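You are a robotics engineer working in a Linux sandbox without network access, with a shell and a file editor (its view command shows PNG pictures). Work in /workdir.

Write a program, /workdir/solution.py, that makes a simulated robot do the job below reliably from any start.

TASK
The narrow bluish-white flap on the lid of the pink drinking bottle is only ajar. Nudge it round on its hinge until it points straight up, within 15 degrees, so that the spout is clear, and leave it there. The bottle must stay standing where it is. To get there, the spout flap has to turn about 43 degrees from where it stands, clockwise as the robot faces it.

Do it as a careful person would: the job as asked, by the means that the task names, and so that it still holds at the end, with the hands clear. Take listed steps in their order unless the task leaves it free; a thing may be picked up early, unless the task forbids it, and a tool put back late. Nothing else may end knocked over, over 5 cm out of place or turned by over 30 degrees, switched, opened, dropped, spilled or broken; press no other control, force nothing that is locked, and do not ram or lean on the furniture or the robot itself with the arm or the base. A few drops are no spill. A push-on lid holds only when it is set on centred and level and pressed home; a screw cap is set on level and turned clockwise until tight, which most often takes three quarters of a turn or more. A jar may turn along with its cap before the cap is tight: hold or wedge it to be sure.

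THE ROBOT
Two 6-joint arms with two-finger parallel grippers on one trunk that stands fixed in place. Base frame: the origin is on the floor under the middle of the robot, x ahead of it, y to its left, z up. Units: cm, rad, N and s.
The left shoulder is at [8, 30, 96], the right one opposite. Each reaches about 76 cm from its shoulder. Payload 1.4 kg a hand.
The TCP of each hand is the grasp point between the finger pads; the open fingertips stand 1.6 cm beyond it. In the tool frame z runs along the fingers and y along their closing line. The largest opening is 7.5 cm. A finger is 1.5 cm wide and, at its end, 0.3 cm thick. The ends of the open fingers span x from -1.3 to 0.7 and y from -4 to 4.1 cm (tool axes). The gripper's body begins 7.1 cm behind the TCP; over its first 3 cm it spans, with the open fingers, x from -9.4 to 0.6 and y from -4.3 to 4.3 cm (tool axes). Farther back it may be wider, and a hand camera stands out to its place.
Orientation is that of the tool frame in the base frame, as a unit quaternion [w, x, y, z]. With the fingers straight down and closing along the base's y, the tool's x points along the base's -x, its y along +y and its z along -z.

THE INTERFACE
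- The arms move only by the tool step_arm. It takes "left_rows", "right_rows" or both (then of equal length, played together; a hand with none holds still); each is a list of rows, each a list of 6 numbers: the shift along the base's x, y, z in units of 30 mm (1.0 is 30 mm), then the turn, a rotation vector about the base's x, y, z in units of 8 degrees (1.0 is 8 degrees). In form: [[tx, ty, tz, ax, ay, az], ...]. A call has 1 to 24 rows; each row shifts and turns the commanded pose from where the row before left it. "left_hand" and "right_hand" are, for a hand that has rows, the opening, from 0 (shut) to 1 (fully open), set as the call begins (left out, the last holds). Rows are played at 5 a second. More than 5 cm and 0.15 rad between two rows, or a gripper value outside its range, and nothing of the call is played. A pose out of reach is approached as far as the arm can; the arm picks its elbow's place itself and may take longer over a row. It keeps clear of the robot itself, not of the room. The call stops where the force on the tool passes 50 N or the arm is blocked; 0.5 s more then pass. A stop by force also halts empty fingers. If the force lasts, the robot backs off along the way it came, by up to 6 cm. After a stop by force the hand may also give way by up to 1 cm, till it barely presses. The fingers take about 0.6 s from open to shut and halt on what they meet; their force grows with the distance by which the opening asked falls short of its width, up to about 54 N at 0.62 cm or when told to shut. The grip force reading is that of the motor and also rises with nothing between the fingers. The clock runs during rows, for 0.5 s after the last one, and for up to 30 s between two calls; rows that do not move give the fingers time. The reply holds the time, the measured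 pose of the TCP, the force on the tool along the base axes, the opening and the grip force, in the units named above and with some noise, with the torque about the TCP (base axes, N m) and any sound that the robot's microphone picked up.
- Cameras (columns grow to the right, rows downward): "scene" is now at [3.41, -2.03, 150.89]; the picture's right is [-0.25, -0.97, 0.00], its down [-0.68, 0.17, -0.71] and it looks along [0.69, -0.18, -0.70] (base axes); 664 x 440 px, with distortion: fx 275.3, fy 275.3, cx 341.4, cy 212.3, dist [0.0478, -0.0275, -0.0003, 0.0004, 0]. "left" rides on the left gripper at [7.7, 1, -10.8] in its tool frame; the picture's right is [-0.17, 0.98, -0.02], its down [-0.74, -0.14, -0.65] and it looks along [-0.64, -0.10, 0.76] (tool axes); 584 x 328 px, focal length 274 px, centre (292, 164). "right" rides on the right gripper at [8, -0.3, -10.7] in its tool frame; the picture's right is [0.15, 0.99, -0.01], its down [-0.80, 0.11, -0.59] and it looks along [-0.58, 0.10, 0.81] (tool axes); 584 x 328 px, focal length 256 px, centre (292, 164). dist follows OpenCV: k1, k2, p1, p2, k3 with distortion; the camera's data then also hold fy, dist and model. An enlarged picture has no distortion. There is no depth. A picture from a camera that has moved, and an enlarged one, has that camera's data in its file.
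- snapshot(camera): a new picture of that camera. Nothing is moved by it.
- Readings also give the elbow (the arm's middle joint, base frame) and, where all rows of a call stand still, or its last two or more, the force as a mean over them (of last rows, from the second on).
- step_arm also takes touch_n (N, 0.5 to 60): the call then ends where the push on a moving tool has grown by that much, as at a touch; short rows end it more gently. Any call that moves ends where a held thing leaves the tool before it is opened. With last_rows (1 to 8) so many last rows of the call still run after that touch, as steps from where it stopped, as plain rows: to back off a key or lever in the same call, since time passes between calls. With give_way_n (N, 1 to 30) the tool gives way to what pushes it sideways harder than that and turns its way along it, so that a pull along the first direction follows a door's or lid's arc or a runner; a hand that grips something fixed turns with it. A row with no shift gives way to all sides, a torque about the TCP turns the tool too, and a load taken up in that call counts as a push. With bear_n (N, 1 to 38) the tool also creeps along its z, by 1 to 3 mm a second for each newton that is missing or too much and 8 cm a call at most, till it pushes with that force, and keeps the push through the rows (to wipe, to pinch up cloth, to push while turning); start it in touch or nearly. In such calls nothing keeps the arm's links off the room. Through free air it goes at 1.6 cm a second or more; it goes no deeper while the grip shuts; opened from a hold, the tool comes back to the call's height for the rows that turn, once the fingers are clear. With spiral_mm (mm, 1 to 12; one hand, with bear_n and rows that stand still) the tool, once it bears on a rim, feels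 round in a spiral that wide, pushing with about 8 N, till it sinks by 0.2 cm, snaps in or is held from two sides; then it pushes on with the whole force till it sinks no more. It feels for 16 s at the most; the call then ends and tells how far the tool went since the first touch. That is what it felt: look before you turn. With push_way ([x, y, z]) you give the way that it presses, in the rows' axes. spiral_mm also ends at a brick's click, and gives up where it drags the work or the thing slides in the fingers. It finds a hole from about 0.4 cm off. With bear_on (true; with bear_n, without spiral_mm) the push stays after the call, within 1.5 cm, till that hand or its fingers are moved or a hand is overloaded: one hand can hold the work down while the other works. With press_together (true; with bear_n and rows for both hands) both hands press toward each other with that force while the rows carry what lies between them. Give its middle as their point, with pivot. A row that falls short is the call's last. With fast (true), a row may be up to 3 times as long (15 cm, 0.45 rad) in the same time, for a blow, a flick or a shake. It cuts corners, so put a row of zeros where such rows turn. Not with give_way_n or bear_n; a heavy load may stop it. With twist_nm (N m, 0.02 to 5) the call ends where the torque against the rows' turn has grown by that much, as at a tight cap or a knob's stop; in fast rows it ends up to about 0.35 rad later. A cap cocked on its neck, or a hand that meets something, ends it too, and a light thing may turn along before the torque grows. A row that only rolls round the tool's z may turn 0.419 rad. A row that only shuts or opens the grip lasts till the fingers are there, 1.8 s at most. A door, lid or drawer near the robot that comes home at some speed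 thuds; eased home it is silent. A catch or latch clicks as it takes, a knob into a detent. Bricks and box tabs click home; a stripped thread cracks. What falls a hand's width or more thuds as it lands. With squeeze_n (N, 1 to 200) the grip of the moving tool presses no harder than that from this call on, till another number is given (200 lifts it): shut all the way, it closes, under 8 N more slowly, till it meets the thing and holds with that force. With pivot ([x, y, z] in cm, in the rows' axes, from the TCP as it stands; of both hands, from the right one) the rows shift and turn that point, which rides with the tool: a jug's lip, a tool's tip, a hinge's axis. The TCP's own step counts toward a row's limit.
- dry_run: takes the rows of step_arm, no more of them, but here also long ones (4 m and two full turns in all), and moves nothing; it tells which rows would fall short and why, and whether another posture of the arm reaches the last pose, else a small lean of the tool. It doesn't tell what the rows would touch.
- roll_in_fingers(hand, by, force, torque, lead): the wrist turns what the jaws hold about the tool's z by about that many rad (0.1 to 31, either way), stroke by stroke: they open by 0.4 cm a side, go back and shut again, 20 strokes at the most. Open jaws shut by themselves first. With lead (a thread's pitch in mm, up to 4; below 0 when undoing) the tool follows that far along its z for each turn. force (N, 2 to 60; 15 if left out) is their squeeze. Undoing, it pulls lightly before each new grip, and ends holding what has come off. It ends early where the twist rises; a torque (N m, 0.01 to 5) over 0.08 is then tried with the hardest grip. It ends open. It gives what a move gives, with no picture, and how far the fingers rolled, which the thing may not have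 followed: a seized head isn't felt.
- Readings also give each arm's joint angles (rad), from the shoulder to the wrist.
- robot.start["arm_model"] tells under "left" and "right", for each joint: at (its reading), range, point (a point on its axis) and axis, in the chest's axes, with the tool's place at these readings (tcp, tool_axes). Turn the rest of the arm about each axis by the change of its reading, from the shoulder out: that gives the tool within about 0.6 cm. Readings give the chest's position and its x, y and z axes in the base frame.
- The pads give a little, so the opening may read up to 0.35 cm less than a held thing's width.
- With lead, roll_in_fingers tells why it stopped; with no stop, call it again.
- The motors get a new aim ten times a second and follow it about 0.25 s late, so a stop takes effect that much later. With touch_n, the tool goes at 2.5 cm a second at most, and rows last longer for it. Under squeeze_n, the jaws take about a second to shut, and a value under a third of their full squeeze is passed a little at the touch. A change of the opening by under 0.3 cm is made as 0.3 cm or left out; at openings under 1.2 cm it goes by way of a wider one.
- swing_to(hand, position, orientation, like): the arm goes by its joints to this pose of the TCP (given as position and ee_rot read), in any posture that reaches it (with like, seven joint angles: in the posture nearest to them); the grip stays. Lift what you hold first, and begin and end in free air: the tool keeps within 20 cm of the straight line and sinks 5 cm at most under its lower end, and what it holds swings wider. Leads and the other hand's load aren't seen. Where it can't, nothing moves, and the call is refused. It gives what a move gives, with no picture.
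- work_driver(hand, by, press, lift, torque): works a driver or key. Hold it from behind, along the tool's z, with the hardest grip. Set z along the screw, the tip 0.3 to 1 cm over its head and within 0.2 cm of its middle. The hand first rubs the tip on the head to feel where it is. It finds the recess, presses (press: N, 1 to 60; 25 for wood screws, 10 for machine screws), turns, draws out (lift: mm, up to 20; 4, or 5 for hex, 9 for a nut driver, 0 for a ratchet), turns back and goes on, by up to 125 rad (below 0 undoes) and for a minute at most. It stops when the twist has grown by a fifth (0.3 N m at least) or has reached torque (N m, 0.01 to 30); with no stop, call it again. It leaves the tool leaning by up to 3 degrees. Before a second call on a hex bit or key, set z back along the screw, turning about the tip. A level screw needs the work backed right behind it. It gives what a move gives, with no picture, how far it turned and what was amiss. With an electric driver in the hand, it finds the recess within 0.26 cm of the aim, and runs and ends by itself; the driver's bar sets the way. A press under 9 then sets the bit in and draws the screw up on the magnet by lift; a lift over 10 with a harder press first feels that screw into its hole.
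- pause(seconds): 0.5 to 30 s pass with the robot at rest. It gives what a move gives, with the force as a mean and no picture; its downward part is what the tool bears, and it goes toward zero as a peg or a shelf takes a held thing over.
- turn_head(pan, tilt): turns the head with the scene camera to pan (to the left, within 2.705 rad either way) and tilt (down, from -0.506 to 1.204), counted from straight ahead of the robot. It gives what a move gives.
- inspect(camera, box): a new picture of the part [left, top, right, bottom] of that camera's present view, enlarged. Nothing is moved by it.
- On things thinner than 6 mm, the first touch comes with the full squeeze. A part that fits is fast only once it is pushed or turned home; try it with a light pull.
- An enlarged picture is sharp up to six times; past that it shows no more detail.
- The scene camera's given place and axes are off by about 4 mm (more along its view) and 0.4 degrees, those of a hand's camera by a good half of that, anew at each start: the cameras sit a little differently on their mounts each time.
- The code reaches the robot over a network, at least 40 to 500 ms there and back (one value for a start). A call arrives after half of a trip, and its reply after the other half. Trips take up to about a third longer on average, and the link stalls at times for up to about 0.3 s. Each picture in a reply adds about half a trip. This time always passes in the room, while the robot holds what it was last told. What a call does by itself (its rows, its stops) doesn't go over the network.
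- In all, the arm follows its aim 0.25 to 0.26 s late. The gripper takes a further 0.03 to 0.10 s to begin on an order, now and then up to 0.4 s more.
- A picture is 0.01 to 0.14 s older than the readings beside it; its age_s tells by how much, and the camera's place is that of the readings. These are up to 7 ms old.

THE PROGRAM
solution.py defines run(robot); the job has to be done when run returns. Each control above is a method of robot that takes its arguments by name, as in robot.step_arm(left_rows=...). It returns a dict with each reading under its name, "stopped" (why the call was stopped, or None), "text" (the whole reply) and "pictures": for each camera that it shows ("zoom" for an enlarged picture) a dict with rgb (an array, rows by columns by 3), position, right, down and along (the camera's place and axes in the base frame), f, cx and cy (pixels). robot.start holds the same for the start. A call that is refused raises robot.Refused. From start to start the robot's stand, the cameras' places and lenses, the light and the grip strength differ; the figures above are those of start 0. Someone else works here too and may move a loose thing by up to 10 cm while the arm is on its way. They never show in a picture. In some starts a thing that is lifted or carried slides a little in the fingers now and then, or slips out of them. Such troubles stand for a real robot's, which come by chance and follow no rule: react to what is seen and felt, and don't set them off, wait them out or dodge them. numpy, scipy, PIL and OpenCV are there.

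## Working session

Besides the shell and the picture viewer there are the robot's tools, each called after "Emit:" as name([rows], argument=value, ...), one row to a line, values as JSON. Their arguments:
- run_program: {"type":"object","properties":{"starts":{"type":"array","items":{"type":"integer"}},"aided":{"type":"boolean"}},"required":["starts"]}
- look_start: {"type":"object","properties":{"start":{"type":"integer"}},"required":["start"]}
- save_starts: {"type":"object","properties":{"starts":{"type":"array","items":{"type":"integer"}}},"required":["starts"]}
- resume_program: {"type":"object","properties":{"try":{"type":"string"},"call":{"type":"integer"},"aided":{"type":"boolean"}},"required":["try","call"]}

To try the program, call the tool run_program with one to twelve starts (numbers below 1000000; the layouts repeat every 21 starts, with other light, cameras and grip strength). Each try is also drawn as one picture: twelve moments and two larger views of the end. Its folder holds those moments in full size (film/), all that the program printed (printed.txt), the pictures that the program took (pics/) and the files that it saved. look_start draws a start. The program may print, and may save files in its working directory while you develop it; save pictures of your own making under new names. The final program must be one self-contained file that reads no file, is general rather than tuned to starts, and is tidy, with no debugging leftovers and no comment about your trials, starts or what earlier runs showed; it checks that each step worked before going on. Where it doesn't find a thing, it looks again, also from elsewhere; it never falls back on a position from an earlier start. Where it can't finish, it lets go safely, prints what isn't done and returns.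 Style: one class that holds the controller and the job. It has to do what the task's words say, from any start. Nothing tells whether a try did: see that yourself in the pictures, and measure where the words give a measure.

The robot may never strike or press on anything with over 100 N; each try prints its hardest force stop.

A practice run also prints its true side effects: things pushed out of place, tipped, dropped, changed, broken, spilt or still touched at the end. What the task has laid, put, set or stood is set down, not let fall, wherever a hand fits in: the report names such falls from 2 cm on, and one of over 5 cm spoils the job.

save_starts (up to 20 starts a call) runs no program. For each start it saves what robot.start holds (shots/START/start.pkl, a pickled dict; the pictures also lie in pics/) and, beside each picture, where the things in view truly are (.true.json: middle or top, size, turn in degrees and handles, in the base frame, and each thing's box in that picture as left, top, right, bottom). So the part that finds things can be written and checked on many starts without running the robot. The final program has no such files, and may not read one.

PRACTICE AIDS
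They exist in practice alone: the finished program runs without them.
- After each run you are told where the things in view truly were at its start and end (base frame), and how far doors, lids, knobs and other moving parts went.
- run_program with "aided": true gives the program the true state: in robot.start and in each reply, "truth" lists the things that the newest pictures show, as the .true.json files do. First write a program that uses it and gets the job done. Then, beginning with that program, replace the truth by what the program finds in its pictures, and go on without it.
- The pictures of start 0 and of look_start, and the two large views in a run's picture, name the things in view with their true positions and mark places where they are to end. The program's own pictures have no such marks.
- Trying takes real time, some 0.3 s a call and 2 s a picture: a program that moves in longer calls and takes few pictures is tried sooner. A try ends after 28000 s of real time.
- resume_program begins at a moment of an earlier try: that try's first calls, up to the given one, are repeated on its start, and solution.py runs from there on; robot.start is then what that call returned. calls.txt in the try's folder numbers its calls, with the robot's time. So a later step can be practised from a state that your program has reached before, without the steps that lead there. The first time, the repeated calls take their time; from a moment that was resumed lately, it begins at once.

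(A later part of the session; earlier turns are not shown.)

View /workdir/runs/019_start31508/film.png

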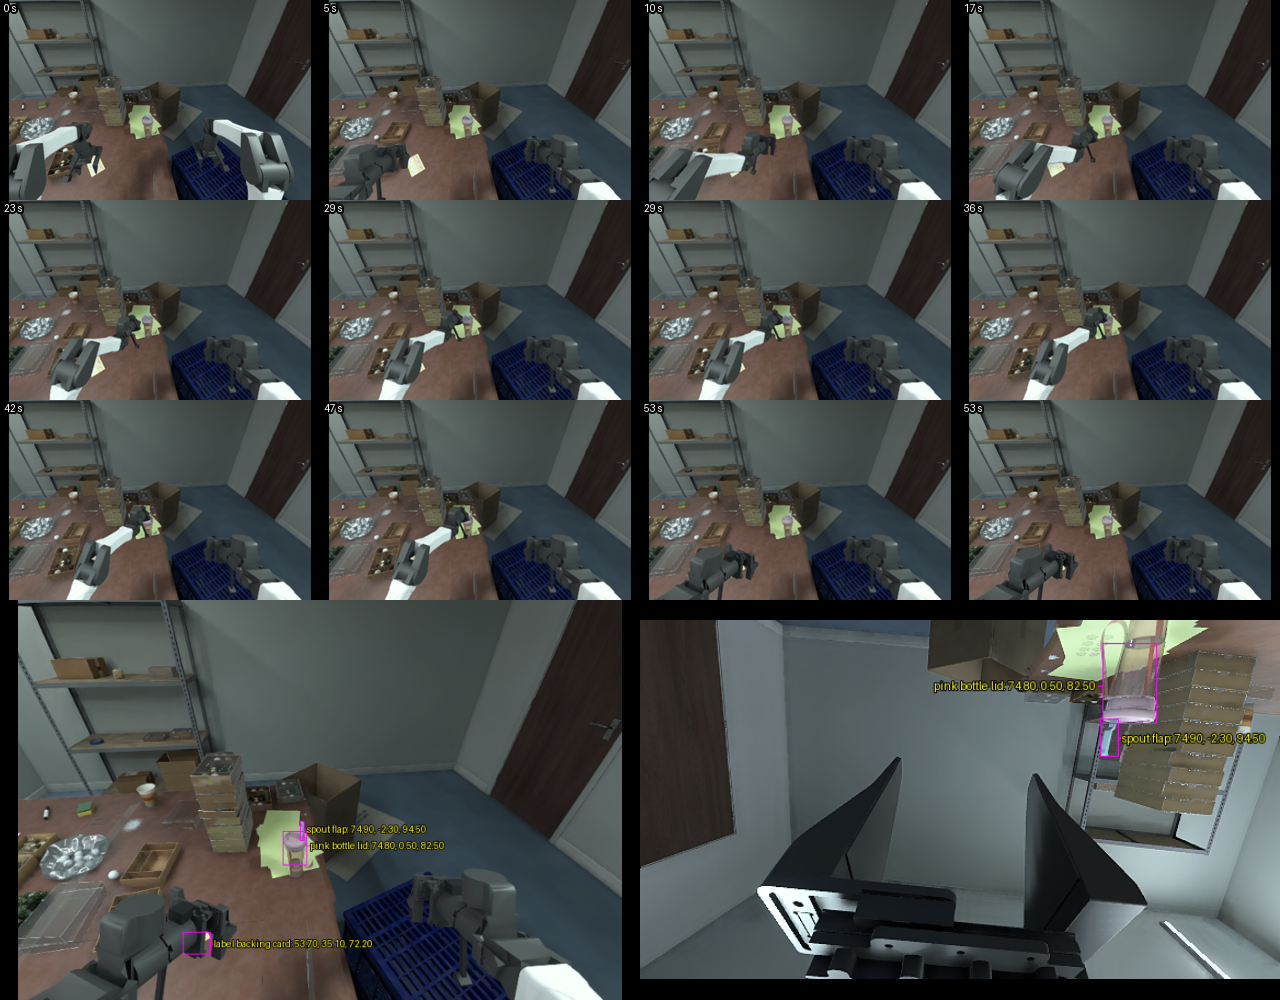

